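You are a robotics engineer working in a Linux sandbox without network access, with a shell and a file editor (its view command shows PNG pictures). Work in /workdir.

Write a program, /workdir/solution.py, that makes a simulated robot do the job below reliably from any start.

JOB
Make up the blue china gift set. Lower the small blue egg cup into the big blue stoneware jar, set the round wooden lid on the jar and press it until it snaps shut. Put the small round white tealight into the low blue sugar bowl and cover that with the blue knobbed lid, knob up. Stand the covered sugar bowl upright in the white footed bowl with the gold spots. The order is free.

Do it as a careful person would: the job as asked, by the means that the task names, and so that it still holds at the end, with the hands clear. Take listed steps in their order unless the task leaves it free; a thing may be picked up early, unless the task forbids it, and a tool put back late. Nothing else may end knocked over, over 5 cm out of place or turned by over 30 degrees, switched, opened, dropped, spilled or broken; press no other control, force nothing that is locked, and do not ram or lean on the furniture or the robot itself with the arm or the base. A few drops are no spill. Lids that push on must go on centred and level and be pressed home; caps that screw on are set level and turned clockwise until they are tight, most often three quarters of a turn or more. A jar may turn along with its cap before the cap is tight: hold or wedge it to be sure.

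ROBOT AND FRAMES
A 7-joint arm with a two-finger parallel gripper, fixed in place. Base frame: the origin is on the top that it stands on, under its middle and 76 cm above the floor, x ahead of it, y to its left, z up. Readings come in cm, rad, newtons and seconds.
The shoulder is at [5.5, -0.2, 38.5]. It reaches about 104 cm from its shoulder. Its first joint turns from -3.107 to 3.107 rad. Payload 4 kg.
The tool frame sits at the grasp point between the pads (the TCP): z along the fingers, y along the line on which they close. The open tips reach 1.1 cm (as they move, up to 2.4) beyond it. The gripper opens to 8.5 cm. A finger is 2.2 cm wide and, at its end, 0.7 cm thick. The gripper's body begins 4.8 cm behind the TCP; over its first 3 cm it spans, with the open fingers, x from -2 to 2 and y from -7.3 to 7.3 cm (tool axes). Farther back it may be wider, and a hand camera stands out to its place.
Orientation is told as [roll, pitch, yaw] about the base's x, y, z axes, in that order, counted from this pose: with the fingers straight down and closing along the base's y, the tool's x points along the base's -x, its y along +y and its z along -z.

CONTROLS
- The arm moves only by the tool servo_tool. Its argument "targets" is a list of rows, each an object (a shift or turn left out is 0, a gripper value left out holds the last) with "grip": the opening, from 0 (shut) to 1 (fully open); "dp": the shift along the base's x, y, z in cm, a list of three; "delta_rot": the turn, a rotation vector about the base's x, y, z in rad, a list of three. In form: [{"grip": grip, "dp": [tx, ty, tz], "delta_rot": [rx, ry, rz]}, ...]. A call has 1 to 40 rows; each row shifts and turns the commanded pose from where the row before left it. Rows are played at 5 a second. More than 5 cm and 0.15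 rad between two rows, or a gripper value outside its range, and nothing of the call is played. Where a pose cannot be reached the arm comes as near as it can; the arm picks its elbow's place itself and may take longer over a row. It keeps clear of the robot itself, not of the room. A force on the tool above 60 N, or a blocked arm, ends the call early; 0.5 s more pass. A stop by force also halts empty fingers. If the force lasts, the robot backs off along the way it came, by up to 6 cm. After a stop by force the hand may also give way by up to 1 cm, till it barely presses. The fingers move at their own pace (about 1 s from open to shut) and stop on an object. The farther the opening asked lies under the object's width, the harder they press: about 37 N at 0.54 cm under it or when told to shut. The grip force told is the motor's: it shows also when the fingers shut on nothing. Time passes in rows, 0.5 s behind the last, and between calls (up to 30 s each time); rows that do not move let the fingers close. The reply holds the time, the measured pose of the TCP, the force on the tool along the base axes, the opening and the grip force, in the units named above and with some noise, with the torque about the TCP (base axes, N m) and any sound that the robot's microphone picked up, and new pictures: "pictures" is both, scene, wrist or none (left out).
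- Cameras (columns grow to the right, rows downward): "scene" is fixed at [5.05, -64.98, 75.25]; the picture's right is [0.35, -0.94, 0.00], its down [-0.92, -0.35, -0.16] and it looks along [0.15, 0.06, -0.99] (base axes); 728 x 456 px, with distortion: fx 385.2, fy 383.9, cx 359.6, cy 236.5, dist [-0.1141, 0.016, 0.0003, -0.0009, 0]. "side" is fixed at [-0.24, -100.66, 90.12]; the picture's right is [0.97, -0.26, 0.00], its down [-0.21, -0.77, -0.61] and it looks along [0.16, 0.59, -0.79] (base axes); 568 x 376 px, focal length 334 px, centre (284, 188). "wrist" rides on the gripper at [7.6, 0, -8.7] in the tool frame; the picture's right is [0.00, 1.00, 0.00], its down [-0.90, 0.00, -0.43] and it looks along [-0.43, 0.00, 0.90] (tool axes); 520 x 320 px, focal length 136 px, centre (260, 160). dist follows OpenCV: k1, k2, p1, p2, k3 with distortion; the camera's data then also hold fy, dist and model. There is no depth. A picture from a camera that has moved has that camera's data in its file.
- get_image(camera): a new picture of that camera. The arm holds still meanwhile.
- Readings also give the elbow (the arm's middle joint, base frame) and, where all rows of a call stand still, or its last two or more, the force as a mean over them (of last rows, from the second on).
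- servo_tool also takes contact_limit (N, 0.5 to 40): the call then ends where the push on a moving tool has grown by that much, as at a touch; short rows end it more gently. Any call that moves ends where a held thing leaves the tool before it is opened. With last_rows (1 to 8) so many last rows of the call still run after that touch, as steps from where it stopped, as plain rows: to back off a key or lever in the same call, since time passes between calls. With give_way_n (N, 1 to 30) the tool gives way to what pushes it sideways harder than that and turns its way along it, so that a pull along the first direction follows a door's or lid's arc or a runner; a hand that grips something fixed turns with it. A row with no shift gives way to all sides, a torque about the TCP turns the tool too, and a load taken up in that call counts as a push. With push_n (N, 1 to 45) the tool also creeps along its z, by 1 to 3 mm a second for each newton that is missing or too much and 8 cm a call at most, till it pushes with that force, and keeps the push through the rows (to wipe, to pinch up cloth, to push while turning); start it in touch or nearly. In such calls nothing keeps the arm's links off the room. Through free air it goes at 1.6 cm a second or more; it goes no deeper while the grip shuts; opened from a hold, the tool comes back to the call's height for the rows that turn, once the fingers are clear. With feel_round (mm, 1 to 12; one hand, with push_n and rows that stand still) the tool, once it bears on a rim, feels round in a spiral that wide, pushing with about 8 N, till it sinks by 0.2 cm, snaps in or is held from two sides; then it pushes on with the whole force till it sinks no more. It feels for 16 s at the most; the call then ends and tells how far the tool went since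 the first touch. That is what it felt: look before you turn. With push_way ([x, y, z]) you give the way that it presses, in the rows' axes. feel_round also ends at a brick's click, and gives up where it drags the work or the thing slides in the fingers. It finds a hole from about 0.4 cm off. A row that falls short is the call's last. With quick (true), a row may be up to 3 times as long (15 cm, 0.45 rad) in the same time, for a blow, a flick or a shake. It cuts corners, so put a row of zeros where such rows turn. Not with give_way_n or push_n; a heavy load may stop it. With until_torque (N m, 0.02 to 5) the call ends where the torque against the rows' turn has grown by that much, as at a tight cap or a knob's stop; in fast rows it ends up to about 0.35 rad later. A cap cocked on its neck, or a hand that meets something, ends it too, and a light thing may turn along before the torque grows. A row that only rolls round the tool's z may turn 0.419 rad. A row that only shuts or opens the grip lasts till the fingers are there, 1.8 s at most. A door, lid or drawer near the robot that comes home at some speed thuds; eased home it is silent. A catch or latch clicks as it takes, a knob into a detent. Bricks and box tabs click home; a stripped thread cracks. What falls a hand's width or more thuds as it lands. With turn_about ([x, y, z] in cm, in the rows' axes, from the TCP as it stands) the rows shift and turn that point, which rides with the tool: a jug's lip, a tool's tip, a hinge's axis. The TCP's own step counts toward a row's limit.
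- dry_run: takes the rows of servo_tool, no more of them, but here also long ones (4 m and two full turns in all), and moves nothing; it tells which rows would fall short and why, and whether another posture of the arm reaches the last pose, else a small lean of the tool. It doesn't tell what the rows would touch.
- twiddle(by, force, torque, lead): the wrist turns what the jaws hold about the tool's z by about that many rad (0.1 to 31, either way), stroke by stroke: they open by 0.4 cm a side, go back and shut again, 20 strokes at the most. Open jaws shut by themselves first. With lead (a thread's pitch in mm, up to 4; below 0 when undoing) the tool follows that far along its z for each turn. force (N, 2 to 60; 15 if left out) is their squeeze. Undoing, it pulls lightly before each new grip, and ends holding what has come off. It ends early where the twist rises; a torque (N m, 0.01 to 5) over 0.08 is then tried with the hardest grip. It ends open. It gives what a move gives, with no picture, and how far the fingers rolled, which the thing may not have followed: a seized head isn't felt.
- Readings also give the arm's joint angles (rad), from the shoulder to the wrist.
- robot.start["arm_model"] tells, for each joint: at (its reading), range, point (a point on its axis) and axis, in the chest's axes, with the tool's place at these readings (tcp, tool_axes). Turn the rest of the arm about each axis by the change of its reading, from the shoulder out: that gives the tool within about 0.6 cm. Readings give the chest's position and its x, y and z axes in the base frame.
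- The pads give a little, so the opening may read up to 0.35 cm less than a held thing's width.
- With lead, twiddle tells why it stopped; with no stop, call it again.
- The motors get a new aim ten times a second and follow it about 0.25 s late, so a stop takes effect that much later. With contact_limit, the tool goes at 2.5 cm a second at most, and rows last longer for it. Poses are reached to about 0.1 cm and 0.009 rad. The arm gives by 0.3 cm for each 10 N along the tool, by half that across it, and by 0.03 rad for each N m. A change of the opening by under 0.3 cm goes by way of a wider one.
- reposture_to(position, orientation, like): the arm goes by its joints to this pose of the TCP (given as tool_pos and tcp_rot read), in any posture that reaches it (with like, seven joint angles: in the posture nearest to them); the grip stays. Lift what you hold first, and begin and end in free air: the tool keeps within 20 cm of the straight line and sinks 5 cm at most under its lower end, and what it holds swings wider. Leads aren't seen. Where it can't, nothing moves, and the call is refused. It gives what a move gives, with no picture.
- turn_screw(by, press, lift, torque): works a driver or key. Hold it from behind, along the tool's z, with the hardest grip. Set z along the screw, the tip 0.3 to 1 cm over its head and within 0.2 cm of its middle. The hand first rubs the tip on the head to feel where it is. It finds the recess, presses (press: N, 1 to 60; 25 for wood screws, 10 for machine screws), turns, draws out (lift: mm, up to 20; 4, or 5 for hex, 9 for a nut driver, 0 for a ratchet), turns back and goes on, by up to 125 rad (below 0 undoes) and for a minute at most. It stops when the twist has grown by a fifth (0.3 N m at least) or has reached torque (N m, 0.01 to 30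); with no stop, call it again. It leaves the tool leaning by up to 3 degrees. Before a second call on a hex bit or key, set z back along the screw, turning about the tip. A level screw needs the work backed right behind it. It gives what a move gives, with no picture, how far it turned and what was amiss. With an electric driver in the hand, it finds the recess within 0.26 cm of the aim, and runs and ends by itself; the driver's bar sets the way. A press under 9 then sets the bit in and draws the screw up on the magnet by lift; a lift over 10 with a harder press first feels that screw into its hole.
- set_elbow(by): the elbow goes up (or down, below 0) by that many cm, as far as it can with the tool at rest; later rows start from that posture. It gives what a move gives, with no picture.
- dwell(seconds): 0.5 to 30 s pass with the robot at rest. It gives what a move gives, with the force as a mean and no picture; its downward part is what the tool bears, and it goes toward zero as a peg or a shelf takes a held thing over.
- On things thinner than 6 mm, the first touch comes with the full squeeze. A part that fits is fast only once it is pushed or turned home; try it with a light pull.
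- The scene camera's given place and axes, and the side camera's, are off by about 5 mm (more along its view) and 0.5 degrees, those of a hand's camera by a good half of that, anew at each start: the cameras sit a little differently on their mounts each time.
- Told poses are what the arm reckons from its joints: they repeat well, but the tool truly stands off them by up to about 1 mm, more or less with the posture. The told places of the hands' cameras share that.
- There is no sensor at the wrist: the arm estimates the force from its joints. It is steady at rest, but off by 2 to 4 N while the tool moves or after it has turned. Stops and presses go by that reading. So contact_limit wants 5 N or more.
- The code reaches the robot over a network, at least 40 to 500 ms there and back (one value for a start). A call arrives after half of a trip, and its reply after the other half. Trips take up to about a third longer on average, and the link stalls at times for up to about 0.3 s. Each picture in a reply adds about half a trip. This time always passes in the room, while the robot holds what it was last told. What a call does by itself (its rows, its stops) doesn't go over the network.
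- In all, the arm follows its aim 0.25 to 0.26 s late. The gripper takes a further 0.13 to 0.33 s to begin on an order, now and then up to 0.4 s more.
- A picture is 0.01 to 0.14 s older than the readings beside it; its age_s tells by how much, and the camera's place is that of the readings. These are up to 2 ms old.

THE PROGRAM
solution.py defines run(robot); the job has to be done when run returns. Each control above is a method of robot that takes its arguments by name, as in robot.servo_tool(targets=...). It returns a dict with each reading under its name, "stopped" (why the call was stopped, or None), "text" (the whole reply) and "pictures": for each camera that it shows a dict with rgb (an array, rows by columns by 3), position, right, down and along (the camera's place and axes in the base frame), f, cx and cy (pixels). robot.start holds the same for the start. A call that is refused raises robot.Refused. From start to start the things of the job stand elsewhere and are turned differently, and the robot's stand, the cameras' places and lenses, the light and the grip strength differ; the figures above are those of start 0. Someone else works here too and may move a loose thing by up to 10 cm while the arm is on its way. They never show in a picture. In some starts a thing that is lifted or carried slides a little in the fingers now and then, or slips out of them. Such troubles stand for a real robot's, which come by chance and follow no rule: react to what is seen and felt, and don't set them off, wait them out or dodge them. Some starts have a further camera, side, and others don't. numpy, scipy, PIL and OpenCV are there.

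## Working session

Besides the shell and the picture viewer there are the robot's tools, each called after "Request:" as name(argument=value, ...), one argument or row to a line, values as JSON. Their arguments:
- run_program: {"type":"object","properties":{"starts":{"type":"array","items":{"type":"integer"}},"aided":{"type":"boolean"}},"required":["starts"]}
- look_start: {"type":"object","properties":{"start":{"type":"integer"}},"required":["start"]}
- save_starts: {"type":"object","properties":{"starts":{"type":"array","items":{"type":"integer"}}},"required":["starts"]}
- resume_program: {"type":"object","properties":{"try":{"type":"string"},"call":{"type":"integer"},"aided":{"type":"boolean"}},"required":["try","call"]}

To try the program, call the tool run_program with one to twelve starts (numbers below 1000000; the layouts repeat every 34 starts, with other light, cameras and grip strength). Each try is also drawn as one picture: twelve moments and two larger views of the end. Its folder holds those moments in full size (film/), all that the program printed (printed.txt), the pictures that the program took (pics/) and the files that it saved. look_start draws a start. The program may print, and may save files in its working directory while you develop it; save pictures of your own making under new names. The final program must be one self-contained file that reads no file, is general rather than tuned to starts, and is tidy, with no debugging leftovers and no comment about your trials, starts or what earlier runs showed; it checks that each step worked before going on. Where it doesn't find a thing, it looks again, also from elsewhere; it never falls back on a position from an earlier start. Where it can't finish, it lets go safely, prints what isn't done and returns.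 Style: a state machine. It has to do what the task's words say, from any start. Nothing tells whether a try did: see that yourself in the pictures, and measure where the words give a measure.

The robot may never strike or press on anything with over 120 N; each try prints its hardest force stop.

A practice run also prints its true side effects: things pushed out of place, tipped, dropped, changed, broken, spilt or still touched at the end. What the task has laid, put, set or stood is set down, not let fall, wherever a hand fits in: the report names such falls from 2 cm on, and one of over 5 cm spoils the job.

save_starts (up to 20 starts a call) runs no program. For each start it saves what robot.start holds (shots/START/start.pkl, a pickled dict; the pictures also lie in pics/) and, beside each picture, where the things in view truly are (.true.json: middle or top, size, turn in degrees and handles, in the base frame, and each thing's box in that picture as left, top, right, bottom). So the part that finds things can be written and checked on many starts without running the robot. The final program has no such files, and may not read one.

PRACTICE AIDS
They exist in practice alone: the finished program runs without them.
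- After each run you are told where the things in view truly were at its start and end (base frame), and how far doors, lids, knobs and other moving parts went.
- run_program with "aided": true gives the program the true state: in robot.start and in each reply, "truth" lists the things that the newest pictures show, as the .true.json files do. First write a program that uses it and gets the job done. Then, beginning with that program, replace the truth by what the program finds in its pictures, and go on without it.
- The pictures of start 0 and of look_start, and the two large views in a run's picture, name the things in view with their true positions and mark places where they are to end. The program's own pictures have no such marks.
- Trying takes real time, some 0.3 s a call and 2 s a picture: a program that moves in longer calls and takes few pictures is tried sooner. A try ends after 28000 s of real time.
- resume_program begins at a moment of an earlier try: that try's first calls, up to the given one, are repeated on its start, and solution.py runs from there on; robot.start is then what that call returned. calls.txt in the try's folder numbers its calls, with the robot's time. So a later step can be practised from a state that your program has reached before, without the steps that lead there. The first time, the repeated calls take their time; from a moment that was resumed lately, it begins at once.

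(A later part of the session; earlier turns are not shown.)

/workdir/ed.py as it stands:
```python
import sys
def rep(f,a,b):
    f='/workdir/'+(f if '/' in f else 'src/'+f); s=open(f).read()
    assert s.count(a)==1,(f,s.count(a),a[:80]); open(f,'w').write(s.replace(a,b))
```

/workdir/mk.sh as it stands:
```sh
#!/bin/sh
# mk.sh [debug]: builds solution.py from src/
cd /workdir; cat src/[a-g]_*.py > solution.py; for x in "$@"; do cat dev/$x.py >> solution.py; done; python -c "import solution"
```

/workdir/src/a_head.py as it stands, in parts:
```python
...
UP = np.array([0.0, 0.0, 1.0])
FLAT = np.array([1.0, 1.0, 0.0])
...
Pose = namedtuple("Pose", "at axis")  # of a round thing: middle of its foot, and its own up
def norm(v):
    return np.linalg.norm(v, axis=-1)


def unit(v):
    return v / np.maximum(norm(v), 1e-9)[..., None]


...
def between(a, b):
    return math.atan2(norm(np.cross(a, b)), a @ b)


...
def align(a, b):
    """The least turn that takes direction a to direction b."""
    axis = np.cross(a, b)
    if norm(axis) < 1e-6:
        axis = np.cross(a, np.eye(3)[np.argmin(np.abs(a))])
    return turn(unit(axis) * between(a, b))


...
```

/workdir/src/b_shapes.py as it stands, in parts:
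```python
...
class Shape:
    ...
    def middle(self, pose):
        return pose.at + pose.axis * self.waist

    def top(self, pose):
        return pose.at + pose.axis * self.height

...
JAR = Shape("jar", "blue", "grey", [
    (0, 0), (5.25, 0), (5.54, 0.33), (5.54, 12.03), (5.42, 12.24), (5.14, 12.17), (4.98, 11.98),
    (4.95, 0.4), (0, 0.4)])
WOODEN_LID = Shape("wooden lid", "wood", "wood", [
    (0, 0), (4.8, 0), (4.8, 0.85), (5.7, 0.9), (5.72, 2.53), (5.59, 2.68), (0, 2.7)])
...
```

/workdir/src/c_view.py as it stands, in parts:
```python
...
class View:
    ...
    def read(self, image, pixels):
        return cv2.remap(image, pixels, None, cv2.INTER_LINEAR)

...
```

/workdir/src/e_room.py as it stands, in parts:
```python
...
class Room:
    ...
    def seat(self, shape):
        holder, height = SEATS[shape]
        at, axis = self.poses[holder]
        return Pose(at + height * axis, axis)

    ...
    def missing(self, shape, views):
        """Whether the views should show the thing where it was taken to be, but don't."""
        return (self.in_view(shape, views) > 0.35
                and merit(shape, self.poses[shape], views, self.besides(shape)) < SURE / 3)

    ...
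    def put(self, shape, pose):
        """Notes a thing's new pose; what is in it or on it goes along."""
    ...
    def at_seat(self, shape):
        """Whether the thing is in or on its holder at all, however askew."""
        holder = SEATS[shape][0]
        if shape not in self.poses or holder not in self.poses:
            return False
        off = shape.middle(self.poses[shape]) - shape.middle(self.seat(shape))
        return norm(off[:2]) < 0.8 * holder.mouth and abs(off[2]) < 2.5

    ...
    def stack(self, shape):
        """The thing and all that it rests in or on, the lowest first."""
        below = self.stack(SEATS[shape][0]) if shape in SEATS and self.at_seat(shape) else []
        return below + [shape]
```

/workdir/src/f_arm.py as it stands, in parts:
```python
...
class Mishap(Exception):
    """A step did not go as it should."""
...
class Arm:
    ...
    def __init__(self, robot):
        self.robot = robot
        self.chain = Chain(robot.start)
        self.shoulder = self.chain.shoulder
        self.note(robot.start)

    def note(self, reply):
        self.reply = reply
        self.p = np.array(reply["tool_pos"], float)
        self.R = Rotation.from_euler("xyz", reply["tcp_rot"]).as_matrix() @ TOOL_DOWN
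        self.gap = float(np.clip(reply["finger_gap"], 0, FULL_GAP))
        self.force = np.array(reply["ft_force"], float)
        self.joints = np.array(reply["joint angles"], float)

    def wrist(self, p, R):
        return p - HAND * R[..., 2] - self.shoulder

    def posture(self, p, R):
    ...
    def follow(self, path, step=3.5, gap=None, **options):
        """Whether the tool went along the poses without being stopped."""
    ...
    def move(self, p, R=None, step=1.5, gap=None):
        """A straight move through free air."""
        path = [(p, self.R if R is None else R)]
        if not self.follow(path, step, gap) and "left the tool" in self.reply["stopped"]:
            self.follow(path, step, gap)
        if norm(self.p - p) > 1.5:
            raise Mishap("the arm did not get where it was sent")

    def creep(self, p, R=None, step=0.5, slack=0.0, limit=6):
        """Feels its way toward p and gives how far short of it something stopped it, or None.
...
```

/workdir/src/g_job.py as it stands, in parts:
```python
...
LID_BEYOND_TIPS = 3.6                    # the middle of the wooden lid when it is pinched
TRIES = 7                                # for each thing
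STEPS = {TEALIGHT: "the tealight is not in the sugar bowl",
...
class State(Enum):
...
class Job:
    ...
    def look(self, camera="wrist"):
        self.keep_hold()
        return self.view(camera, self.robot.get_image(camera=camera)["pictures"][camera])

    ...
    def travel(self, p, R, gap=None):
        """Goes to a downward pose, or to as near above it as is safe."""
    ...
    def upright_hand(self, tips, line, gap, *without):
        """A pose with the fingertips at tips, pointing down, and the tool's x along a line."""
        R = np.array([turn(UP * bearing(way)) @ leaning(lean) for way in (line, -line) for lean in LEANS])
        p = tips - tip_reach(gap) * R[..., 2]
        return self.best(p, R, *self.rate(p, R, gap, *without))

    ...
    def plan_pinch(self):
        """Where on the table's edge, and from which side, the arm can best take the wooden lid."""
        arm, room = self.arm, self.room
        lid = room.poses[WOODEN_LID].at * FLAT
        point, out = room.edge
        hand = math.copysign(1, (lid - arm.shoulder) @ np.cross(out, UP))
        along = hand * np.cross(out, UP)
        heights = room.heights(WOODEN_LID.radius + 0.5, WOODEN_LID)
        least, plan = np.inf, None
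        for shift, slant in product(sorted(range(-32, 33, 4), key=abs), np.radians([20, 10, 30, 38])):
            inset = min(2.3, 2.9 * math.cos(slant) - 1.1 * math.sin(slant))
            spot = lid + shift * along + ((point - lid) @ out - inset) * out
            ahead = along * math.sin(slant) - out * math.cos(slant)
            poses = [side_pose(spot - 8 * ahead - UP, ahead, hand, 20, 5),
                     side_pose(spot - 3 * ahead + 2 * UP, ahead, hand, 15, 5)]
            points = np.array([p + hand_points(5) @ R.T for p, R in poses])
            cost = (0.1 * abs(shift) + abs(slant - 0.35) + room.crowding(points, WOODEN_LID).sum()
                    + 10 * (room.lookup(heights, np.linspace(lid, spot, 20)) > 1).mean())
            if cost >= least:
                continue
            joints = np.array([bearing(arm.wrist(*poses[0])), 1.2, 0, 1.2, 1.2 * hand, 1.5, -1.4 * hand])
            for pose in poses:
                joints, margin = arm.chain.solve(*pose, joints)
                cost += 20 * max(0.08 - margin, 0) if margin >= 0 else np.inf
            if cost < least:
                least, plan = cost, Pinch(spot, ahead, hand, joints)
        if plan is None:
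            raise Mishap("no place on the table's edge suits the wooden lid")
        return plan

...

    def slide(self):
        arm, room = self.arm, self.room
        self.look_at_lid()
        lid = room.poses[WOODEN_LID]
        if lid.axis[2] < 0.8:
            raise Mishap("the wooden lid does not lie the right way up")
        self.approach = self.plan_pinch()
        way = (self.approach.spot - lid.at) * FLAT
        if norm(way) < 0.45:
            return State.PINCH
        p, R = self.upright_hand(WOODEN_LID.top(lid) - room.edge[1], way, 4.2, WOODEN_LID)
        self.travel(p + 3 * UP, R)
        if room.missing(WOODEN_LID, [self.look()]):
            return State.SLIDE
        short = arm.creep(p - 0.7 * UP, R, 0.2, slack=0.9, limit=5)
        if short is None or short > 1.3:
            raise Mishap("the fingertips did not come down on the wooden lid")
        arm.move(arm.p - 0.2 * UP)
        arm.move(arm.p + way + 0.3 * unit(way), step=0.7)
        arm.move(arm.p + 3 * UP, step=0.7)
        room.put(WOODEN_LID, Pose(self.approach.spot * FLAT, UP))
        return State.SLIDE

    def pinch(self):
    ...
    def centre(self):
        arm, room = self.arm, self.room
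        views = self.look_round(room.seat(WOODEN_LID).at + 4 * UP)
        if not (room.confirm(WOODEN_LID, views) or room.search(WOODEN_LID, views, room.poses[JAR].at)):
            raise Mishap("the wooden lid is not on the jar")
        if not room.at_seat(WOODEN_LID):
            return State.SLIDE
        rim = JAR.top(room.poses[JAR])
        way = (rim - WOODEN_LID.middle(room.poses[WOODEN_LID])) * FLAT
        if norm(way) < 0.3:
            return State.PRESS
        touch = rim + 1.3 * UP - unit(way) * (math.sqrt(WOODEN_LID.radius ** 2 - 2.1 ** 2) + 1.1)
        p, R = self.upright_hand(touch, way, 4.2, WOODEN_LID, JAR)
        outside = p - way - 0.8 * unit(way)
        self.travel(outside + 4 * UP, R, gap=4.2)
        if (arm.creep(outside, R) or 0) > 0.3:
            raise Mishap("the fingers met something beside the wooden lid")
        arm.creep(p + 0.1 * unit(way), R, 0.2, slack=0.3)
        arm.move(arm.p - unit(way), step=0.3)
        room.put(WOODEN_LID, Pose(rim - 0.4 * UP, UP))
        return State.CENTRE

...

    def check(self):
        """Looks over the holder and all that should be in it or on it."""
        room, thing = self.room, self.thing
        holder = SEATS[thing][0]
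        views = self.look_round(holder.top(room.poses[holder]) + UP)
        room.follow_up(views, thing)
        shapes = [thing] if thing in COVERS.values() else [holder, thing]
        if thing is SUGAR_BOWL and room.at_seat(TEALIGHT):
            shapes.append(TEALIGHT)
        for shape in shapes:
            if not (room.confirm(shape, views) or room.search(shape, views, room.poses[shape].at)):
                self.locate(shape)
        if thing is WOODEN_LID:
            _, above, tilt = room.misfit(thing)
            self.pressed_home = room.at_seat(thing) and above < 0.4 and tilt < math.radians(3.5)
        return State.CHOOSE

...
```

Request:
run_program(
  starts=[0,1,3,27],
  aided=true,
)

```text
start 0: the program ran to its end; ended at 452 s after 240 calls; force stops 0; side effects: none; picture: runs/015_start0/film.png
truly, at the start (base frame, cm): blue egg cup middle [25.5, -16.1, 3.1], turned -85.0 degrees; stoneware jar middle [4.2, -50.0, 6.1], turned -62.0 degrees; tealight middle [7.7, -61.5, 0.9], turned -102.0 degrees; sugar bowl middle [23.6, -68.4, 3.3], turned -66.0 degrees; sugar bowl lid middle [21.6, -50.6, 1.8], turned 166.0 degrees; footed bowl middle [2.3, -76.2, 3.4], turned 90.0 degrees; lid middle [20.0, -35.0, 1.4], turned 90.0 degrees; driftwood lamp middle [1.1, -30.6, 4.3], turned -2.0 degrees
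truly, at the end (base frame, cm): blue egg cup middle [5.4, -51.2, 3.5], turned 25.0 degrees; stoneware jar middle [4.2, -50.0, 6.1], turned -63.0 degrees; sugar bowl middle [2.3, -76.2, 6.3], turned -64.0 degrees; sugar bowl lid middle [2.4, -76.2, 10.7], turned 151.0 degrees; footed bowl middle [2.3, -76.2, 3.4], turned 90.0 degrees; lid middle [4.2, -50.0, 12.6], turned 92.0 degrees; driftwood lamp middle [1.1, -30.6, 4.3], turned -2.0 degrees; woven basket middle [-16.9, -42.8, 8.7], turned 90.0 degrees; fringed towel middle [-16.1, -42.5, 2.0], its own corners [[-22.0, -48.6, 2.3], [-22.2, -36.4, 1.6], [-22.9, -36.4, 3.7], [-22.5, -48.6, 3.3]], 26% lying open; plastic wrap middle [-16.2, -57.9, 3.8]; round wooden tray middle [-16.6, -42.1, 1.1], turned 90.0 degrees; espresso cup middle [-15.1, -58.0, 3.7], turned 90.0 degrees; square saucer middle [-16.3, -57.9, 0.7], turned 92.0 degrees; towel tassel middle [-19.7, -33.7, 2.1]; towel tassel middle [-21.5, -34.1, 1.8]
truly, parts that move: lamp switch slides from 0 (shut) to 7 (open) mm: 0 at the start, 0 to 0 on the way, 0 at the end; purse flap turns from 0 (shut) to 165 (open) degrees: 165 at the start, 165 to 165 on the way, 165 at the end; right long flap turns from 0 (shut) to 150 (open) degrees: 104 at the start, 104 to 104 on the way, 104 at the end; parcel scale tare button slides from 0 (shut) to 2 (open) mm: -0 at the start, -0 to -0 on the way, -0 at the end
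carry: the knobbed lid is not in the fingers
carry: the knobbed lid is not in the fingers
The gift set is made up.

start 1: the program ran to its end; ended at 862 s after 467 calls; force stops 0; side effects: none; picture: runs/015_start1/film.png
truly, at the start (base frame, cm): blue egg cup middle [-0.4, 24.5, 3.1], turned -57.0 degrees; stoneware jar middle [47.5, 6.2, 6.1], turned -5.0 degrees; tealight middle [57.0, 4.9, 0.9], turned 79.0 degrees; sugar bowl middle [71.5, 25.7, 3.3], turned 62.0 degrees; sugar bowl lid middle [57.2, 24.2, 1.8], turned -97.0 degrees; footed bowl middle [76.3, 2.2, 3.4], turned 180.0 degrees; woven basket middle [42.8, -16.9, 8.7], turned -180.0 degrees; plastic wrap middle [57.9, -16.3, 3.8]; fringed towel middle [42.5, -16.2, 2.0], its own corners [[48.6, -22.1, 2.3], [36.3, -22.2, 1.6], [36.4, -22.9, 3.7], [48.6, -22.5, 3.3]], 26% lying open; espresso cup middle [57.9, -15.2, 3.7], turned 180.0 degrees; towel tassel middle [34.1, -21.6, 1.8]; round wooden tray middle [42.0, -16.7, 1.1], turned 180.0 degrees; towel tassel middle [33.7, -19.7, 2.1]; towel tassel middle [33.6, -18.2, 2.2]; towel tassel middle [33.6, -16.5, 2.2]; square saucer middle [57.8, -16.3, 0.7], turned -178.0 degrees
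truly, at the end (base frame, cm): blue egg cup middle [47.7, 7.8, 3.5], turned -167.0 degrees; stoneware jar middle [47.7, 6.0, 6.1], turned -7.0 degrees; sugar bowl middle [76.3, 2.2, 6.3], turned 45.0 degrees; sugar bowl lid middle [76.0, 2.3, 10.7], turned -113.0 degrees; footed bowl middle [76.3, 2.2, 3.4], turned -180.0 degrees; lid middle [47.7, 6.0, 12.6], turned -174.0 degrees; driftwood lamp middle [30.7, 1.1, 4.3], turned 88.0 degrees; towel tassel middle [34.7, -10.2, 2.2]; woven basket middle [42.8, -16.9, 8.7], turned -180.0 degrees; towel tassel middle [34.2, -11.4, 1.8]; towel tassel middle [33.7, -13.1, 2.0]; towel tassel middle [33.6, -14.6, 2.2]; fringed towel middle [42.5, -16.2, 2.0], its own corners [[48.6, -22.1, 2.3], [36.3, -22.2, 1.6], [36.4, -22.9, 3.7], [48.6, -22.5, 3.3]], 26% lying open; towel tassel middle [33.6, -16.5, 2.2]; plastic wrap middle [57.9, -16.3, 3.8]; round wooden tray middle [42.0, -16.7, 1.1], turned 180.0 degrees
truly, parts that move: parcel scale tare button slides from 0 (shut) to 2 (open) mm: -0 at the start, -0 to -0 on the way, -0 at the end; purse flap turns from 0 (shut) to 165 (open) degrees: 165 at the start, 165 to 165 on the way, 165 at the end; lamp switch slides from 0 (shut) to 7 (open) mm: 0 at the start, 0 to 0 on the way, 0 at the end; right long flap turns from 0 (shut) to 150 (open) degrees: 104 at the start, 104 to 104 on the way, 104 at the end; far short flap turns from 0 (shut) to 150 (open) degrees: 104 at the start, 104 to 104 on the way, 104 at the end; near short flap turns from 0 (shut) to 150 (open) degrees: 104 at the start, 104 to 104 on the way, 104 at the end
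grasp: the knobbed lid is not in the fingers
centre: the step makes no headway
press: the wooden lid did not go home
press: the wooden lid did not go home
press: the wooden lid did not go home
press: the wooden lid did not go home
The gift set is made up.

start 3: the program ran to its end; ended at 511 s after 326 calls; force stops 0; side effects: none; picture: runs/015_start3/film.png
truly, at the start (base frame, cm): blue egg cup middle [11.9, 24.7, 3.1], turned -135.0 degrees; stoneware jar middle [57.3, 7.6, 6.1], turned 178.0 degrees; tealight middle [61.6, -2.0, 0.9], turned -176.0 degrees; sugar bowl middle [67.4, 22.4, 3.3], turned -144.0 degrees; sugar bowl lid middle [53.2, 23.4, 1.8], turned -130.0 degrees; footed bowl middle [76.3, 2.3, 3.4], turned -180.0 degrees; lid middle [35.0, 20.0, 1.4], turned 180.0 degrees
truly, at the end (base frame, cm): blue egg cup middle [57.4, 9.0, 3.5], turned 139.0 degrees; stoneware jar middle [57.2, 7.2, 6.1], turned -177.0 degrees; sugar bowl middle [76.2, 2.3, 6.3], turned -167.0 degrees; sugar bowl lid middle [75.9, 2.6, 10.7], turned -154.0 degrees; footed bowl middle [76.3, 2.2, 3.4], turned -180.0 degrees; lid middle [57.2, 7.2, 12.6], turned -179.0 degrees; woven basket middle [42.8, -16.9, 8.7], turned -180.0 degrees; plastic wrap middle [57.9, -16.3, 3.8]; espresso cup middle [57.9, -15.1, 3.7], turned -180.0 degrees; square saucer middle [57.8, -16.3, 0.7], turned -178.0 degrees; fringed towel middle [42.5, -16.1, 2.0], its own corners [[48.6, -22.0, 2.3], [36.3, -22.2, 1.6], [36.4, -22.9, 3.7], [48.6, -22.5, 3.3]], 26% lying open; towel tassel middle [34.7, -10.1, 2.2]; round wooden tray middle [42.0, -16.6, 1.1], turned 180.0 degrees; towel tassel middle [34.2, -11.3, 1.8]; driftwood lamp middle [30.6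, 1.1, 4.3], turned 88.0 degrees; beaded purse middle [73.9, -15.5, 0.7], turned 177.0 degrees
truly, parts that move: lamp switch slides from 0 (shut) to 7 (open) mm: 0 at the start, 0 to 0 on the way, 0 at the end; purse flap turns from 0 (shut) to 165 (open) degrees: 165 at the start, 165 to 165 on the way, 165 at the end; right long flap turns from 0 (shut) to 150 (open) degrees: 104 at the start, 104 to 104 on the way, 104 at the end; parcel scale tare button slides from 0 (shut) to 2 (open) mm: -0 at the start, -0 to -0 on the way, -0 at the end
centre: the step makes no headway
press: the wooden lid did not go home
The gift set is made up.

start 27: the program ran to its end; ended at 343 s after 194 calls; force stops 0; side effects: none; picture: runs/015_start27/film.png
truly, at the start (base frame, cm): blue egg cup middle [25.0, -16.2, 3.1], turned -142.0 degrees; stoneware jar middle [8.7, -51.6, 6.1], turned -11.0 degrees; tealight middle [7.7, -63.5, 0.9], turned -26.0 degrees; sugar bowl middle [26.0, -86.7, 3.3], turned -107.0 degrees; sugar bowl lid middle [22.3, -63.5, 1.8], turned -176.0 degrees; footed bowl middle [2.3, -76.2, 3.4], turned 90.0 degrees; lid middle [20.0, -35.0, 1.4], turned 90.0 degrees; driftwood lamp middle [1.1, -30.6, 4.3], turned -2.0 degrees
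truly, at the end (base frame, cm): blue egg cup middle [10.3, -52.9, 3.5], turned -12.0 degrees; stoneware jar middle [8.7, -51.7, 6.1], turned -11.0 degrees; sugar bowl middle [2.3, -76.2, 6.3], turned -81.0 degrees; sugar bowl lid middle [2.4, -76.1, 10.7], turned 150.0 degrees; footed bowl middle [2.3, -76.2, 3.4], turned 90.0 degrees; lid middle [8.7, -51.7, 12.6], turned 83.0 degrees; driftwood lamp middle [1.1, -30.6, 4.3], turned -2.0 degrees; woven basket middle [-16.9, -42.8, 8.7], turned 90.0 degrees; towel tassel middle [-11.3, -34.2, 1.8]; towel tassel middle [-13.1, -33.7, 2.0]; fringed towel middle [-16.1, -42.5, 2.0], its own corners [[-22.0, -48.6, 2.3], [-22.2, -36.4, 1.6], [-22.9, -36.4, 3.7], [-22.5, -48.6, 3.3]], 26% lying open; towel tassel middle [-14.6, -33.6, 2.2]; plastic wrap middle [-16.2, -57.9, 3.8]; round wooden tray middle [-16.6, -42.1, 1.1], turned 90.0 degrees; espresso cup middle [-15.1, -58.0, 3.7], turned 90.0 degrees; towel tassel middle [-16.5, -33.6, 2.2]
truly, parts that move: right long flap turns from 0 (shut) to 150 (open) degrees: 104 at the start, 104 to 104 on the way, 104 at the end; near short flap turns from 0 (shut) to 150 (open) degrees: 104 at the start, 104 to 104 on the way, 104 at the end; purse flap turns from 0 (shut) to 165 (open) degrees: 165 at the start, 165 to 165 on the way, 165 at the end; far short flap turns from 0 (shut) to 150 (open) degrees: 104 at the start, 104 to 104 on the way, 104 at the end; lamp switch slides from 0 (shut) to 7 (open) mm: 0 at the start, 0 to 0 on the way, 0 at the end
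The gift set is made up.
```

```bash
cd /workdir && cp solution.py dev/sol_v1_debug.txt; sed -n '/GRASP knobbed/,/GRASP egg/p' runs/015_start0/log.txt | grep -v '^   pic' | cut -c1-150 | head -60; echo ------; sed -n '/== LAY/,$p' runs/015_start3/log.txt | grep -v '^   pic' | cut -c1-150 | head -90
```

```text
== GRASP knobbed lid cpu 26
   plan [ 21.51 -50.2    4.54] att [-0.03 -0.24 -0.13] 
     #71 servo 9  t 148.8 [21.52, -50.23, 17.3] F [-0.3, 0.1, -0.4] gap 3.43  
   confirm True merit 0.63 view 0.94 knobbed lid [ 21.59 -50.62   1.8 ] tilt 0.0 | err [-0.01 -0.02  0.  ] true tilt 0
   follow_up unsure [] stale []
     #75 servo 1  t 152.3 [21.51, -50.23, 17.3] F [-0.3, 0.2, -0.3] gap 3.43  
     #76 servo 26 L t 158.4 [21.53, -50.19, 4.51] F [-0.6, 0.5, 0.7] gap 3.43  
     #77 servo 1  t 160.1 [21.51, -50.17, 4.53] F [-1.0, 0.3, 0.7] gap 1.97  
     #78 servo 1  t 161.1 [21.51, -50.17, 5.3] F [-0.6, -0.5, -0.8] gap 1.97  
     #79 servo 1  t 162.2 [21.5, -50.14, 6.37] F [-0.6, -0.7, -0.5] gap 2.0  
   confirm False merit 0.02 view 0.63 knobbed lid [ 21.58 -50.59   3.64] tilt 0.0 | err [-0.12  0.01  1.84] true tilt 0
== CARRY knobbed lid cpu 26
     #81 servo 16  t 163.9 [21.49, -50.14, 6.35] F [-0.1, 0.7, 0.2] gap 0.0 in row 1: the held thing left the tool;  
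!! carry: the knobbed lid is not in the fingers
== RECOVER knobbed lid cpu 26
     #82 servo 12  t 167.1 [21.51, -50.07, 29.04] F [0.4, 0.6, -0.1] gap 0.0  
     #83 repos 0  t 169.3 [21.52, -50.09, 29.95] F [-1.0, 0.5, -0.4] gap 0.0  
 = locate knobbed lid
     #84 servo 4  t 171.1 [19.31, -43.27, 21.54] F [0.0, 0.7, 0.6] gap 0.0  
     #86 servo 4  t 173.4 [26.88, -44.3, 13.82] F [0.0, 0.1, 1.3] gap 0.0  
     #88 servo 5  t 175.8 [13.55, -48.26, 15.65] F [-0.9, 0.4, -0.1] gap 0.0  
   follow_up unsure ['footed bowl', 'egg cup'] stale []
   search True merit 0.77 view 1.00 knobbed lid [ 21.65 -50.6    1.8 ] tilt 0.0 | err [-0.05  0.    0.  ] true tilt 0
== CHOOSE knobbed lid cpu 29
== GRASP knobbed lid cpu 29
   plan [ 21.59 -50.21   4.54] att [-0.03 -0.24 -0.13] 
     #90 servo 4  t 180.1 [21.47, -50.22, 13.83] F [-2.4, -0.2, -0.8] gap 3.4  
   confirm True merit 0.61 view 0.75 knobbed lid [ 21.69 -50.62   1.8 ] tilt 0.0 | err [-0.01 -0.02  0.  ] true tilt 0
   follow_up unsure [] stale []
     #94 servo 1  t 182.7 [21.76, -50.25, 13.83] F [-0.7, 0.7, -0.8] gap 3.4  
     #95 servo 19 L t 187.3 [21.55, -50.26, 4.55] F [0.5, -0.7, 1.9] gap 3.4  
     #96 servo 1  t 189.0 [21.55, -50.24, 4.56] F [0.5, -0.8, 1.6] gap 1.97  
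     #97 servo 1  t 190.1 [21.56, -50.17, 5.29] F [0.3, -0.6, 1.3] gap 1.97  
     #98 servo 1  t 191.2 [21.59, -50.18, 6.36] F [0.4, 0.0, 0.5] gap 1.97  
   confirm True merit 0.84 view 0.63 knobbed lid [ 21.71 -50.57   3.63] tilt 1.0 | err [0.01 0.03 0.03] true tilt 1
== CARRY knobbed lid cpu 29
     #100 servo 16  t 194.3 [13.85, -58.81, 7.44] F [1.3, -0.2, 0.1] gap 0.0 in row 8: the held thing left the tool;  
!! carry: the knobbed lid is not in the fingers
== RECOVER knobbed lid cpu 29
     #101 servo 11  t 197.4 [13.97, -58.76, 29.11] F [0.5, -0.5, 1.0] gap 0.0  
     #102 repos 0  t 199.6 [13.79, -57.48, 30.01] F [0.9, -0.7, 0.8] gap 0.0  
 = locate knobbed lid
     #103 servo 3  t 201.3 [12.85, -51.62, 23.5] F [0.2, -1.5, 1.5] gap 0.0  
     #105 servo 4  t 203.5 [20.22, -53.97, 14.08] F [0.9, 0.0, -0.3] gap 0.0  
     #107 servo 5  t 205.8 [6.22, -55.64, 17.27] F [0.9, 0.0, 0.5] gap 0.0  
   follow_up unsure ['wooden lid', 'footed bowl', 'egg cup'] stale []
   search True merit 0.74 view 1.00 knobbed lid [ 18.72 -54.45   1.8 ] tilt 0.0 | err [-0.08  0.05  0.  ] true tilt 0
     #109 servo 5  t 210.3 [17.06, -46.98, 12.44] F [0.1, -0.4, 2.4] gap 0.0  
     #111 servo 3  t 212.3 [24.39, -48.48, 11.97] F [-0.7, -1.0, 0.8] gap 0.0  
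     #113 servo 5  t 214.8 [10.96, -51.63, 17.25] F [1.1, -0.4, 1.1] gap 0.0  
   search True merit 0.81 view 1.00 knobbed lid [ 18.72 -54.47   1.8 ] tilt 0.0 | err [-0.08  0.03  0.  ] true tilt 0
== CHOOSE knobbed lid cpu 32
== GRASP knobbed lid cpu 32
   plan [ 18.72 -54.07   4.54] att [-0.06 -0.24 -0.23] 
     #115 servo 3  t 217.1 [18.75, -54.05, 14.11] F [0.7, -0.8, 0.9] gap 3.4  
   confirm True merit 0.64 view 0.81 knobbed lid [ 18.75 -54.48   1.8 ] tilt 0.0 | err [-0.05  0.02  0.  ] true tilt 0
   follow_up unsure [] stale []
     #119 servo 1  t 220.0 [18.73, -54.06, 14.15] F [0.5, -0.4, 1.3] gap 3.4  
     #120 servo 20 L t 224.9 [18.69, -54.1, 4.5] F [-0.3, 1.1, -0.3] gap 3.4  
     #121 servo 1  t 226.3 [18.67, -54.09, 4.47] F [0.2, 1.5, 0.0] gap 1.97  
------
== LAY wooden lid cpu 35
     #143 servo 14  t 259.4 [51.44, 24.11, 15.43] F [-1.0, 0.1, -3.3] gap 2.72  
   missing False merit 0.34 view 0.81 jar [57.37  7.79  6.12] tilt 0.0 | err [0.07 0.19 0.02] true tilt 0
     #145 servo 5  t 261.4 [54.47, 15.79, 15.16] F [-1.6, -0.6, -3.3] gap 2.72  
   missing False merit 0.31 view 0.75 jar [57.37  7.79  6.12] tilt 0.0 | err [0.07 0.19 0.02] true tilt 0
     #147 servo 12 L t 264.3 [54.44, 15.71, 13.63] F [-0.6, 0.4, 2.4] gap 2.72 in row 10: the force on the tool changed 
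     #148 servo 1  t 265.6 [54.44, 15.7, 13.62] F [0.0, 0.0, 2.2] gap 3.76  
     #149 servo 6  t 267.4 [53.24, 18.99, 13.66] F [0.5, 0.5, 1.4] gap 3.76  
     #150 servo 8  t 269.7 [53.23, 18.94, 28.99] F [-0.5, 1.0, 2.0] gap 3.76  
     #151 repos 0  t 272.9 [53.26, 18.92, 30.01] F [-1.7, -1.5, 2.7] gap 3.76  
== CENTRE wooden lid cpu 36
     #152 servo 5  t 274.7 [49.81, 6.68, 24.34] F [-0.7, 0.0, 2.8] gap 3.76  
     #154 servo 3  t 276.2 [51.95, 13.97, 23.78] F [-1.6, -0.7, 2.0] gap 3.76  
     #156 servo 4  t 278.1 [53.85, 0.22, 23.67] F [-0.9, -0.1, 3.6] gap 3.76  
   confirm True merit 0.89 view 1.00 wooden lid [56.48 10.   13.51] tilt 1.0 | err [ 0.08  0.1  -0.09] true tilt 0
     #158 servo 9  t 281.4 [53.78, 16.72, 20.11] F [-0.6, -0.9, 2.0] gap 4.24  
     #159 servo 9 L t 283.9 [53.81, 16.74, 15.78] F [-0.9, 0.0, 1.7] gap 4.24  
     #160 servo 17 L t 287.9 [54.85, 13.93, 15.85] F [-1.8, 4.5, -0.8] gap 4.24  
     #161 servo 4  t 289.4 [54.58, 14.55, 15.82] F [-0.1, 0.2, -1.9] gap 4.24  
== CENTRE wooden lid cpu 36
     #162 servo 4  t 290.9 [56.5, 15.46, 23.66] F [-0.8, -0.5, -1.7] gap 4.24  
     #164 servo 3  t 292.6 [66.23, 13.22, 23.57] F [-0.3, 0.9, -1.2] gap 4.24  
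     #166 servo 5  t 294.5 [50.43, 11.53, 23.76] F [0.5, 1.3, -0.8] gap 4.24  
   confirm True merit 0.85 view 1.00 wooden lid [57.22  8.26 13.43] tilt 10.5 | err [ 0.12  0.06 -0.07] true tilt 10
     #168 servo 3  t 296.6 [55.2, 15.12, 20.75] F [0.0, 0.3, 1.1] gap 4.24  
     #169 servo 10 L t 299.3 [55.01, 15.11, 15.68] F [-0.5, 1.1, -0.7] gap 4.24  
     #170 servo 7 L t 301.4 [55.42, 14.12, 15.85] F [-1.4, 3.6, -0.2] gap 4.28  
     #171 servo 4  t 302.9 [55.3, 14.81, 15.8] F [2.7, -1.5, -0.2] gap 4.24  
== CENTRE wooden lid cpu 37
     #172 servo 4  t 304.4 [56.47, 15.35, 23.68] F [0.6, -0.7, -0.1] gap 4.24  
     #174 servo 3  t 306.1 [66.15, 13.28, 23.54] F [0.7, 0.4, 0.3] gap 4.24  
     #176 servo 5  t 308.2 [50.44, 11.49, 23.73] F [2.3, -0.9, -1.0] gap 4.24  
   confirm True merit 0.79 view 1.00 wooden lid [57.26  8.25 13.44] tilt 11.3 | err [ 0.06  0.05 -0.06] true tilt 10
     #178 servo 3  t 310.2 [55.67, 15.31, 20.57] F [0.7, 0.7, -0.4] gap 4.24  
     #179 servo 10 L t 312.9 [55.64, 15.29, 15.83] F [0.5, -2.4, 0.5] gap 4.24  
     #180 servo 7 L t 315.2 [55.85, 14.29, 15.79] F [-1.8, 3.2, 0.5] gap 4.24 in row 7: the force on the tool changed  
     #181 servo 2 L t 316.3 [55.83, 14.2, 15.77] F [-1.4, 2.9, -0.2] gap 4.28  
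     #182 servo 4  t 317.7 [55.73, 14.88, 15.78] F [0.8, -1.2, -1.6] gap 4.24  
== CENTRE wooden lid cpu 38
     #183 servo 4  t 319.2 [56.43, 15.42, 23.64] F [1.0, -1.5, -0.4] gap 4.24  
     #185 servo 3  t 321.0 [66.34, 13.36, 23.67] F [1.4, -0.4, 1.5] gap 4.24  
     #187 servo 5  t 323.1 [50.35, 11.42, 23.65] F [3.2, -0.4, -1.7] gap 4.24  
   confirm True merit 0.84 view 1.00 wooden lid [57.24  8.16 13.45] tilt 10.7 | err [ 0.04  0.06 -0.05] true tilt 10
     #189 servo 3  t 325.0 [55.02, 15.0, 20.71] F [0.8, -0.8, 0.5] gap 4.24  
     #190 servo 10 L t 327.6 [54.87, 14.96, 15.77] F [0.5, 0.7, -1.3] gap 4.24  
     #191 servo 7 L t 329.7 [55.27, 14.0, 15.86] F [-2.2, 4.7, 1.1] gap 4.28  
     #192 servo 4  t 331.2 [54.99, 14.71, 15.83] F [2.6, -0.7, -1.1] gap 4.24  
== CENTRE wooden lid cpu 38
     #193 servo 4  t 332.7 [56.47, 15.33, 23.68] F [0.9, 1.0, -0.5] gap 4.24  
     #195 servo 3  t 334.4 [66.35, 13.38, 23.7] F [0.4, 1.3, 0.5] gap 4.24  
     #197 servo 5  t 336.5 [50.3, 11.41, 23.59] F [0.8, 1.5, 0.0] gap 4.24  
   confirm True merit 0.82 view 1.00 wooden lid [57.25  8.1  13.44] tilt 9.9 | err [ 0.15  0.1  -0.06] true tilt 10
     #199 servo 4  t 338.7 [54.79, 14.85, 20.74] F [-0.5, 0.4, 0.3] gap 4.24  
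     #200 servo 10 L t 341.3 [54.73, 14.82, 15.74] F [0.1, -1.0, 0.0] gap 4.24  
     #201 servo 6 L t 343.2 [55.04, 13.97, 15.86] F [0.1, 1.8, 0.2] gap 4.24  
     #202 servo 4  t 344.6 [54.85, 14.7, 15.86] F [1.8, -1.5, -0.1] gap 4.24  
== CENTRE wooden lid cpu 39
     #203 servo 4  t 346.1 [56.37, 15.36, 23.68] F [1.5, 0.4, 0.0] gap 4.24  
     #205 servo 3  t 347.7 [66.32, 13.35, 23.49] F [2.3, 1.4, -0.2] gap 4.24  
     #207 servo 5  t 349.8 [50.39, 11.42, 23.74] F [3.0, 0.7, -0.6] gap 4.24  
   confirm True merit 0.83 view 1.00 wooden lid [57.18  8.08 13.42] tilt 10.9 | err [ 0.08  0.08 -0.08] true tilt 10
     #209 servo 5  t 352.0 [53.34, 14.26, 21.14] F [0.3, -0.3, -0.1] gap 4.24  
     #210 servo 11 L t 354.9 [53.4, 14.01, 15.75] F [0.0, 1.2, 1.2] gap 4.24  
     #211 servo 6 L t 356.8 [53.82, 13.31, 15.81] F [-1.8, 3.4, -1.5] gap 4.24  
     #212 servo 4  t 358.2 [53.44, 13.98, 15.88] F [1.2, -1.5, -1.6] gap 4.24  
!! centre: the step makes no headway
== RECOVER wooden lid cpu 39
     #213 servo 7  t 360.3 [53.42, 14.0, 29.01] F [0.9, -0.9, -1.5] gap 4.24  
     #214 repos 0  t 364.4 [53.47, 14.03, 30.03] F [0.0, -0.8, -1.1] gap 4.24  
 = locate wooden lid
     #215 servo 3  t 365.7 [49.78, 6.64, 24.14] F [0.8, -2.2, -0.2] gap 4.24  
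     #217 servo 3  t 367.2 [51.9, 13.97, 23.07] F [-0.6, -0.8, -1.1] gap 4.24  
     #219 servo 4  t 369.0 [53.84, 0.24, 22.92] F [1.3, -0.6, -1.6] gap 4.24  
   follow_up unsure ['jar', 'footed bowl'] stale []
   search True merit 0.88 view 1.00 wooden lid [57.16  8.13 13.42] tilt 9.8 | err [ 0.06  0.13 -0.08] true tilt 10
== CHOOSE wooden lid cpu 41
== CENTRE wooden lid cpu 41
     #221 servo 3  t 371.9 [49.87, 6.68, 23.62] F [-1.2, -2.5, -0.9] gap 4.24  
     #223 servo 3  t 373.4 [51.82, 13.96, 23.62] F [2.0, -1.5, -1.6] gap 4.24  
     #225 servo 4  t 375.1 [53.98, 0.17, 23.69] F [0.7, -0.5, -1.4] gap 4.24  
   confirm True merit 0.91 view 1.00 wooden lid [57.19  8.13 13.42] tilt 10.3 | err [ 0.09  0.13 -0.08] true tilt 10
     #227 servo 8  t 378.0 [53.94, 14.62, 20.49] F [0.2, -0.8, -1.8] gap 4.24  
     #228 servo 10 L t 380.7 [53.76, 14.49, 15.71] F [-0.3, 3.3, 0.2] gap 4.24  
     #229 servo 7 L t 382.8 [54.24, 13.57, 15.83] F [-2.5, 0.8, 0.3] gap 4.24  
     #230 servo 4  t 384.2 [53.89, 14.18, 15.78] F [0.7, -2.5, 0.5] gap 4.24  
== CENTRE wooden lid cpu 41
     #231 servo 3  t 385.6 [53.65, 14.44, 23.71] F [0.5, -1.3, 1.5] gap 4.24  
     #233 servo 3  t 387.1 [62.98, 16.22, 23.59] F [-0.1, -1.5, 1.0] gap 4.24  
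     #235 servo 5  t 389.2 [49.86, 8.58, 23.76] F [1.1, -1.3, 0.6] gap 4.24  
   confirm True merit 0.93 view 1.00 wooden lid [57.21  8.1  13.45] tilt 10.6 | err [ 0.11  0.1  -0.05] true tilt 10
```

```bash
cd /workdir && for s in 0 27 3; do echo "--- $s"; sed -n '/== LAY/,$p' runs/015_start$s/log.txt | grep -v '^   pic' | grep -B1 -A9 '== PRESS' | cut -c1-150; done; echo; grep -h heard runs/015_start*/log.txt;  sed -n '/GRASP knobbed/,/RECOVER/p' runs/015_start1/log.txt | head -18 | grep -v '^   pic'
```

```text
--- 0
   confirm True merit 0.99 view 1.00 wooden lid [  4.27 -49.86  13.3 ] tilt 7.5 | err [-0.03  0.04  0.  ] true tilt 7
== PRESS wooden lid cpu 37
     #220 servo 3  t 414.3 [4.14, -49.95, 20.05] F [0.5, 0.4, -0.8] gap 4.24  
     #221 servo 2  t 415.6 [4.21, -49.99, 18.41] F [1.2, -0.1, -0.8] gap 4.24  
     #222 servo 13 L t 418.4 [4.18, -49.98, 17.13] F [1.1, 0.0, 0.9] gap 4.24 in row 10: the force on the tool changed 
     #223 servo 3  t 419.8 [4.19, -50.0, 17.11] F [-0.8, 0.9, 7.3] gap 4.29  
     #224 servo 3  t 421.3 [4.2, -50.08, 16.95] F [0.3, 1.5, 11.0] gap 4.32  
     #225 servo 3  t 422.8 [4.21, -50.0, 16.24] F [0.2, -0.9, 6.4] gap 4.24  {'heard': 'snap'}
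     #226 servo 3  t 424.2 [4.21, -50.01, 16.23] F [0.8, 1.0, 12.9] gap 4.29  
     #227 servo 3  t 426.2 [4.24, -50.1, 16.23] F [0.5, 1.8, 19.7] gap 4.21  
     #228 servo 3  t 427.7 [4.24, -50.12, 16.19] F [0.1, 3.6, 25.9] gap 4.35  
--- 27
   confirm True merit 0.91 view 1.00 wooden lid [  8.63 -51.5   13.23] tilt 7.6 | err [-0.07  0.1  -0.07] true tilt 7
== PRESS wooden lid cpu 32
     #173 servo 3  t 312.7 [8.61, -51.57, 20.05] F [-0.7, -0.8, 1.8] gap 4.16  
     #174 servo 2  t 313.7 [8.67, -51.54, 18.37] F [-1.7, 0.2, 0.5] gap 4.16  
     #175 servo 12 L t 316.1 [8.69, -51.6, 17.18] F [0.0, 0.7, -0.8] gap 4.16 in row 9: the force on the tool changed  
     #176 servo 3  t 317.4 [8.65, -51.52, 17.16] F [-0.8, 1.0, 5.0] gap 4.25  
     #177 servo 3  t 318.6 [8.66, -51.61, 17.11] F [-1.0, 1.4, 12.0] gap 4.29  
     #178 servo 3  t 319.9 [8.58, -51.55, 16.21] F [-1.5, 0.3, 1.7] gap 4.2  {'heard': 'snap'}
     #179 servo 3  t 321.1 [8.59, -51.59, 16.19] F [-2.5, 2.6, 8.4] gap 4.25  
     #180 servo 3  t 322.3 [8.61, -51.61, 16.17] F [-2.8, 2.9, 15.3] gap 4.31  
     #181 servo 3  t 323.6 [8.6, -51.64, 16.14] F [-2.9, 4.2, 22.8] gap 4.44  
--- 3
   confirm True merit 0.95 view 1.00 wooden lid [57.19  8.02 13.44] tilt 10.5 | err [ 0.09  0.12 -0.06] true tilt 10
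== PRESS wooden lid cpu 44
     #277 servo 3  t 443.1 [57.47, 7.73, 20.47] F [-1.0, 1.2, -2.4] gap 4.24  
     #278 servo 2  t 444.1 [57.28, 7.85, 18.28] F [-0.3, 0.5, -0.5] gap 4.24  
     #279 servo 12 L t 446.6 [57.44, 7.91, 17.31] F [-0.5, 0.7, 0.7] gap 4.24 in row 9: the force on the tool changed  
     #280 servo 7 L t 448.2 [57.43, 7.88, 17.29] F [-1.0, 0.2, 1.2] gap 4.24 in row 4: the force on the tool changed  
     #281 servo 3  t 449.4 [57.48, 7.88, 17.26] F [-1.9, -1.2, 6.4] gap 4.28  
     #282 servo 3  t 451.6 [57.51, 7.9, 17.24] F [-1.7, 0.6, 13.0] gap 4.2  
     #283 servo 3  t 453.7 [57.51, 7.99, 16.9] F [-2.5, 1.0, 15.2] gap 5.48  
     #284 servo 3  t 455.0 [57.56, 8.11, 17.16] F [-6.5, 1.5, 25.3] gap 4.28  
     #285 servo 3  t 456.8 [57.63, 8.09, 17.15] F [-6.5, 1.5, 30.6] gap 4.36  
--
   confirm True merit 0.93 view 1.00 wooden lid [57.08  7.85 13.41] tilt 8.3 | err [0.08 0.15 0.01] true tilt 9
== PRESS wooden lid cpu 46
     #302 servo 3  t 479.0 [57.41, 7.86, 20.27] F [-1.6, -1.0, -1.3] gap 4.24  
     #303 servo 2  t 480.1 [57.34, 7.82, 18.29] F [-0.7, -0.3, -1.4] gap 4.24  
     #304 servo 12 L t 482.4 [57.39, 7.84, 17.21] F [0.9, -0.4, 3.0] gap 4.24 in row 8: the force on the tool changed  
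     #305 servo 7 L t 483.9 [57.33, 7.83, 17.21] F [-1.0, -0.1, 0.6] gap 4.24 in row 4: the force on the tool changed  
     #306 servo 3  t 485.2 [57.4, 7.83, 17.2] F [-1.4, 0.9, 6.9] gap 4.24  
     #307 servo 3  t 487.3 [57.46, 7.77, 16.77] F [-2.9, 0.9, 6.0] gap 5.72  
     #308 servo 3  t 489.0 [57.49, 8.0, 16.65] F [-0.7, 2.9, 9.9] gap 4.36  
     #309 servo 3  t 490.1 [57.45, 7.72, 16.26] F [-0.7, 0.3, 2.4] gap 4.12 in row 3: the held thing left the tool;  {'heard': 'snap'}
     #310 servo 2  t 491.2 [57.53, 8.06, 16.29] F [-0.8, -0.2, -0.6] gap 4.12  

     #225 servo 3  t 422.8 [4.21, -50.0, 16.24] F [0.2, -0.9, 6.4] gap 4.24  {'heard': 'snap'}
     #380 servo 3  t 711.0 [47.5, 6.15, 16.05] F [-4.0, -1.4, 19.2] gap 4.43  {'heard': 'snap'}
     #401 servo 7 L t 745.7 [49.64, 0.03, 15.92] F [0.4, -3.5, 1.7] gap 4.28  {'heard': 'pop'}
     #402 servo 4  t 747.3 [49.76, -0.68, 15.8] F [-1.3, -1.8, 0.2] gap 4.24  {'heard': 'snap'}
     #178 servo 3  t 319.9 [8.58, -51.55, 16.21] F [-1.5, 0.3, 1.7] gap 4.2  {'heard': 'snap'}
     #309 servo 3  t 490.1 [57.45, 7.72, 16.26] F [-0.7, 0.3, 2.4] gap 4.12 in row 3: the held thing left the tool;  {'heard': 'snap'}
== GRASP knobbed lid cpu 28
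   plan [57.   24.25  4.58] att [-0.06 -0.06 -0.79] 
     #72 servo 8  t 162.5 [56.99, 24.27, 13.81] F [-0.6, 0.2, 1.4] gap 3.44  
   confirm True merit 0.75 view 0.94 knobbed lid [57.1  24.22  1.8 ] tilt 0.0 | err [-0.1   0.02  0.  ] true tilt 0
   follow_up unsure [] stale []
     #76 servo 1  t 165.4 [56.96, 24.31, 13.81] F [0.4, 1.6, -0.3] gap 3.44  
     #77 servo 19 L t 170.9 [56.91, 24.27, 4.58] F [0.4, -1.2, 1.4] gap 3.44  
     #78 servo 1  t 172.8 [56.9, 24.28, 4.56] F [-0.7, -1.0, 0.5] gap 0.0  
!! grasp: the knobbed lid is not in the fingers
== RECOVER knobbed lid cpu 29
== GRASP knobbed lid cpu 31
   plan [63.31 21.4   4.58] att [-0.06 -0.07 -0.71] 
     #93 servo 5  t 197.7 [63.3, 21.47, 13.6] F [0.6, -0.6, 2.2] gap 3.4  
   confirm True merit 0.76 view 0.94 knobbed lid [63.48 21.34  1.8 ] tilt 0.0 | err [-0.12  0.04  0.  ] true tilt 0
```

```bash
cd /workdir && python - <<'EOF'
from ed import rep
rep('g_job.py','''        p, R = self.upright_hand(WOODEN_LID.top(lid) - room.edge[1], way, 4.2, WOODEN_LID)
        self.travel(p + 3 * UP, R)
        if room.missing(WOODEN_LID, [self.look()]):
            return State.SLIDE
        short = arm.creep(p - 0.7 * UP, R, 0.2, slack=0.9, limit=5)
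        if short is None or short > 1.3:
            raise Mishap("the fingertips did not come down on the wooden lid")
        arm.move(arm.p - 0.2 * UP)
        arm.move(arm.p + way + 0.3 * unit(way), step=0.7)
        arm.move(arm.p + 3 * UP, step=0.7)
        room.put(WOODEN_LID, Pose(self.approach.spot * FLAT, UP))
        return State.SLIDE
''','''        self.touch_lid(WOODEN_LID.top(lid) - room.edge[1], way)
        arm.move(arm.p - 0.2 * UP)
        arm.move(arm.p + way + 0.3 * unit(way), step=0.7)
        arm.move(arm.p + 3 * UP, step=0.7)
        room.put(WOODEN_LID, Pose(self.approach.spot * FLAT, UP))
        return State.SLIDE
''')
rep('g_job.py','''    def slide(self):
''','''    def touch_lid(self, tips, line):
        """Puts the fingertips on the wooden lid, one to each side of a line through tips."""
        p, R = self.upright_hand(tips, line, SPREAD, WOODEN_LID, *self.room.stack(WOODEN_LID))
        self.travel(p + 3 * UP, R, gap=SPREAD)
        if self.room.missing(WOODEN_LID, [self.look()]):
            raise Mishap("the wooden lid is not where it was")
        short = self.arm.creep(p - 0.8 * UP, R, 0.2, slack=1.1, limit=5)
        if short is None or short > 1.5:
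            raise Mishap("the fingertips did not come down on the wooden lid")

    def slide(self):
''')
s=open('src/g_job.py').read()
a=s.index("        rim = JAR.top(room.poses[JAR])\n        way = (rim - WOODEN_LID.middle"); b=s.index("    def check(self):")
s=s[:a]+'''        lid = room.poses[WOODEN_LID]
        way = (room.poses[JAR].at - WOODEN_LID.middle(lid)) * FLAT
        if between(lid.axis, UP) > math.radians(8.5):  # its low side has dipped under the rim
            way = unit(lid.axis * FLAT) * max(norm(way), 0.5)
        if norm(way) < 0.35:
            return State.PRESS
        # Borne down on its trailing side, the lid stays level till it is over the mouth.
        self.touch_lid(WOODEN_LID.top(lid) - 2.5 * align(UP, lid.axis) @ unit(way), way)
        arm.follow([(arm.p + way + 0.2 * unit(way), arm.R)], 0.15, push_n=7)
        arm.move(arm.p + 3 * UP, step=0.7)
        room.put(WOODEN_LID, Pose(room.seat(WOODEN_LID).at + 0.45 * UP, UP))
        return State.CENTRE

    def press(self):
        arm, lid = self.arm, self.room.poses[WOODEN_LID]
        line = lid.axis * FLAT + 0.02 * arm.R[:, 0]
        self.touch_lid(WOODEN_LID.top(lid) - 10 * align(UP, lid.axis) @ (lid.axis * FLAT), line)
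        idle = arm.force[2]
        for _ in range(8):
            arm.move(arm.p - 0.4 * UP, step=0.2)
            if arm.force[2] - idle > (10 if arm.snapped else 30):
                break
        arm.move(arm.p + 4 * UP, step=0.7)
        return State.CHECK

'''+s[b:]
open('src/g_job.py','w').write(s)
rep('g_job.py','''            self.pressed_home = room.at_seat(thing) and above < 0.4 and tilt < math.radians(3.5)
''','''            self.pressed_home = (room.at_seat(thing) and above < 0.4 and tilt < math.radians(3.5)
                                 and (self.arm.snapped or self.tries[thing] > 2))
''')
rep('g_job.py','''TRIES = 7 ''','''SPREAD = 4.2                             # the opening with which the fingertips bear on that lid
TRIES = 7 ''')
rep('f_arm.py','''        self.joints = np.array(reply["joint angles"], float)
''','''        self.joints = np.array(reply["joint angles"], float)
        sounds = str(reply.get("heard"))
        if "snap" in sounds or "pop" in sounds:
            self.snapped = sounds.rfind("snap") > sounds.rfind("pop")
''')
rep('f_arm.py','''        self.note(robot.start)
''','''        self.snapped = False  # a lid was heard to snap shut, and not to pop open since
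        self.note(robot.start)
''')
EOF
cat > dev/lidonly.py <<'EOF'

_done=Job.done
Job.done=lambda s,t:_done(s,t) if t is WOODEN_LID else True
EOF
./mk.sh debug lidonly
```

```text
(no output)
```

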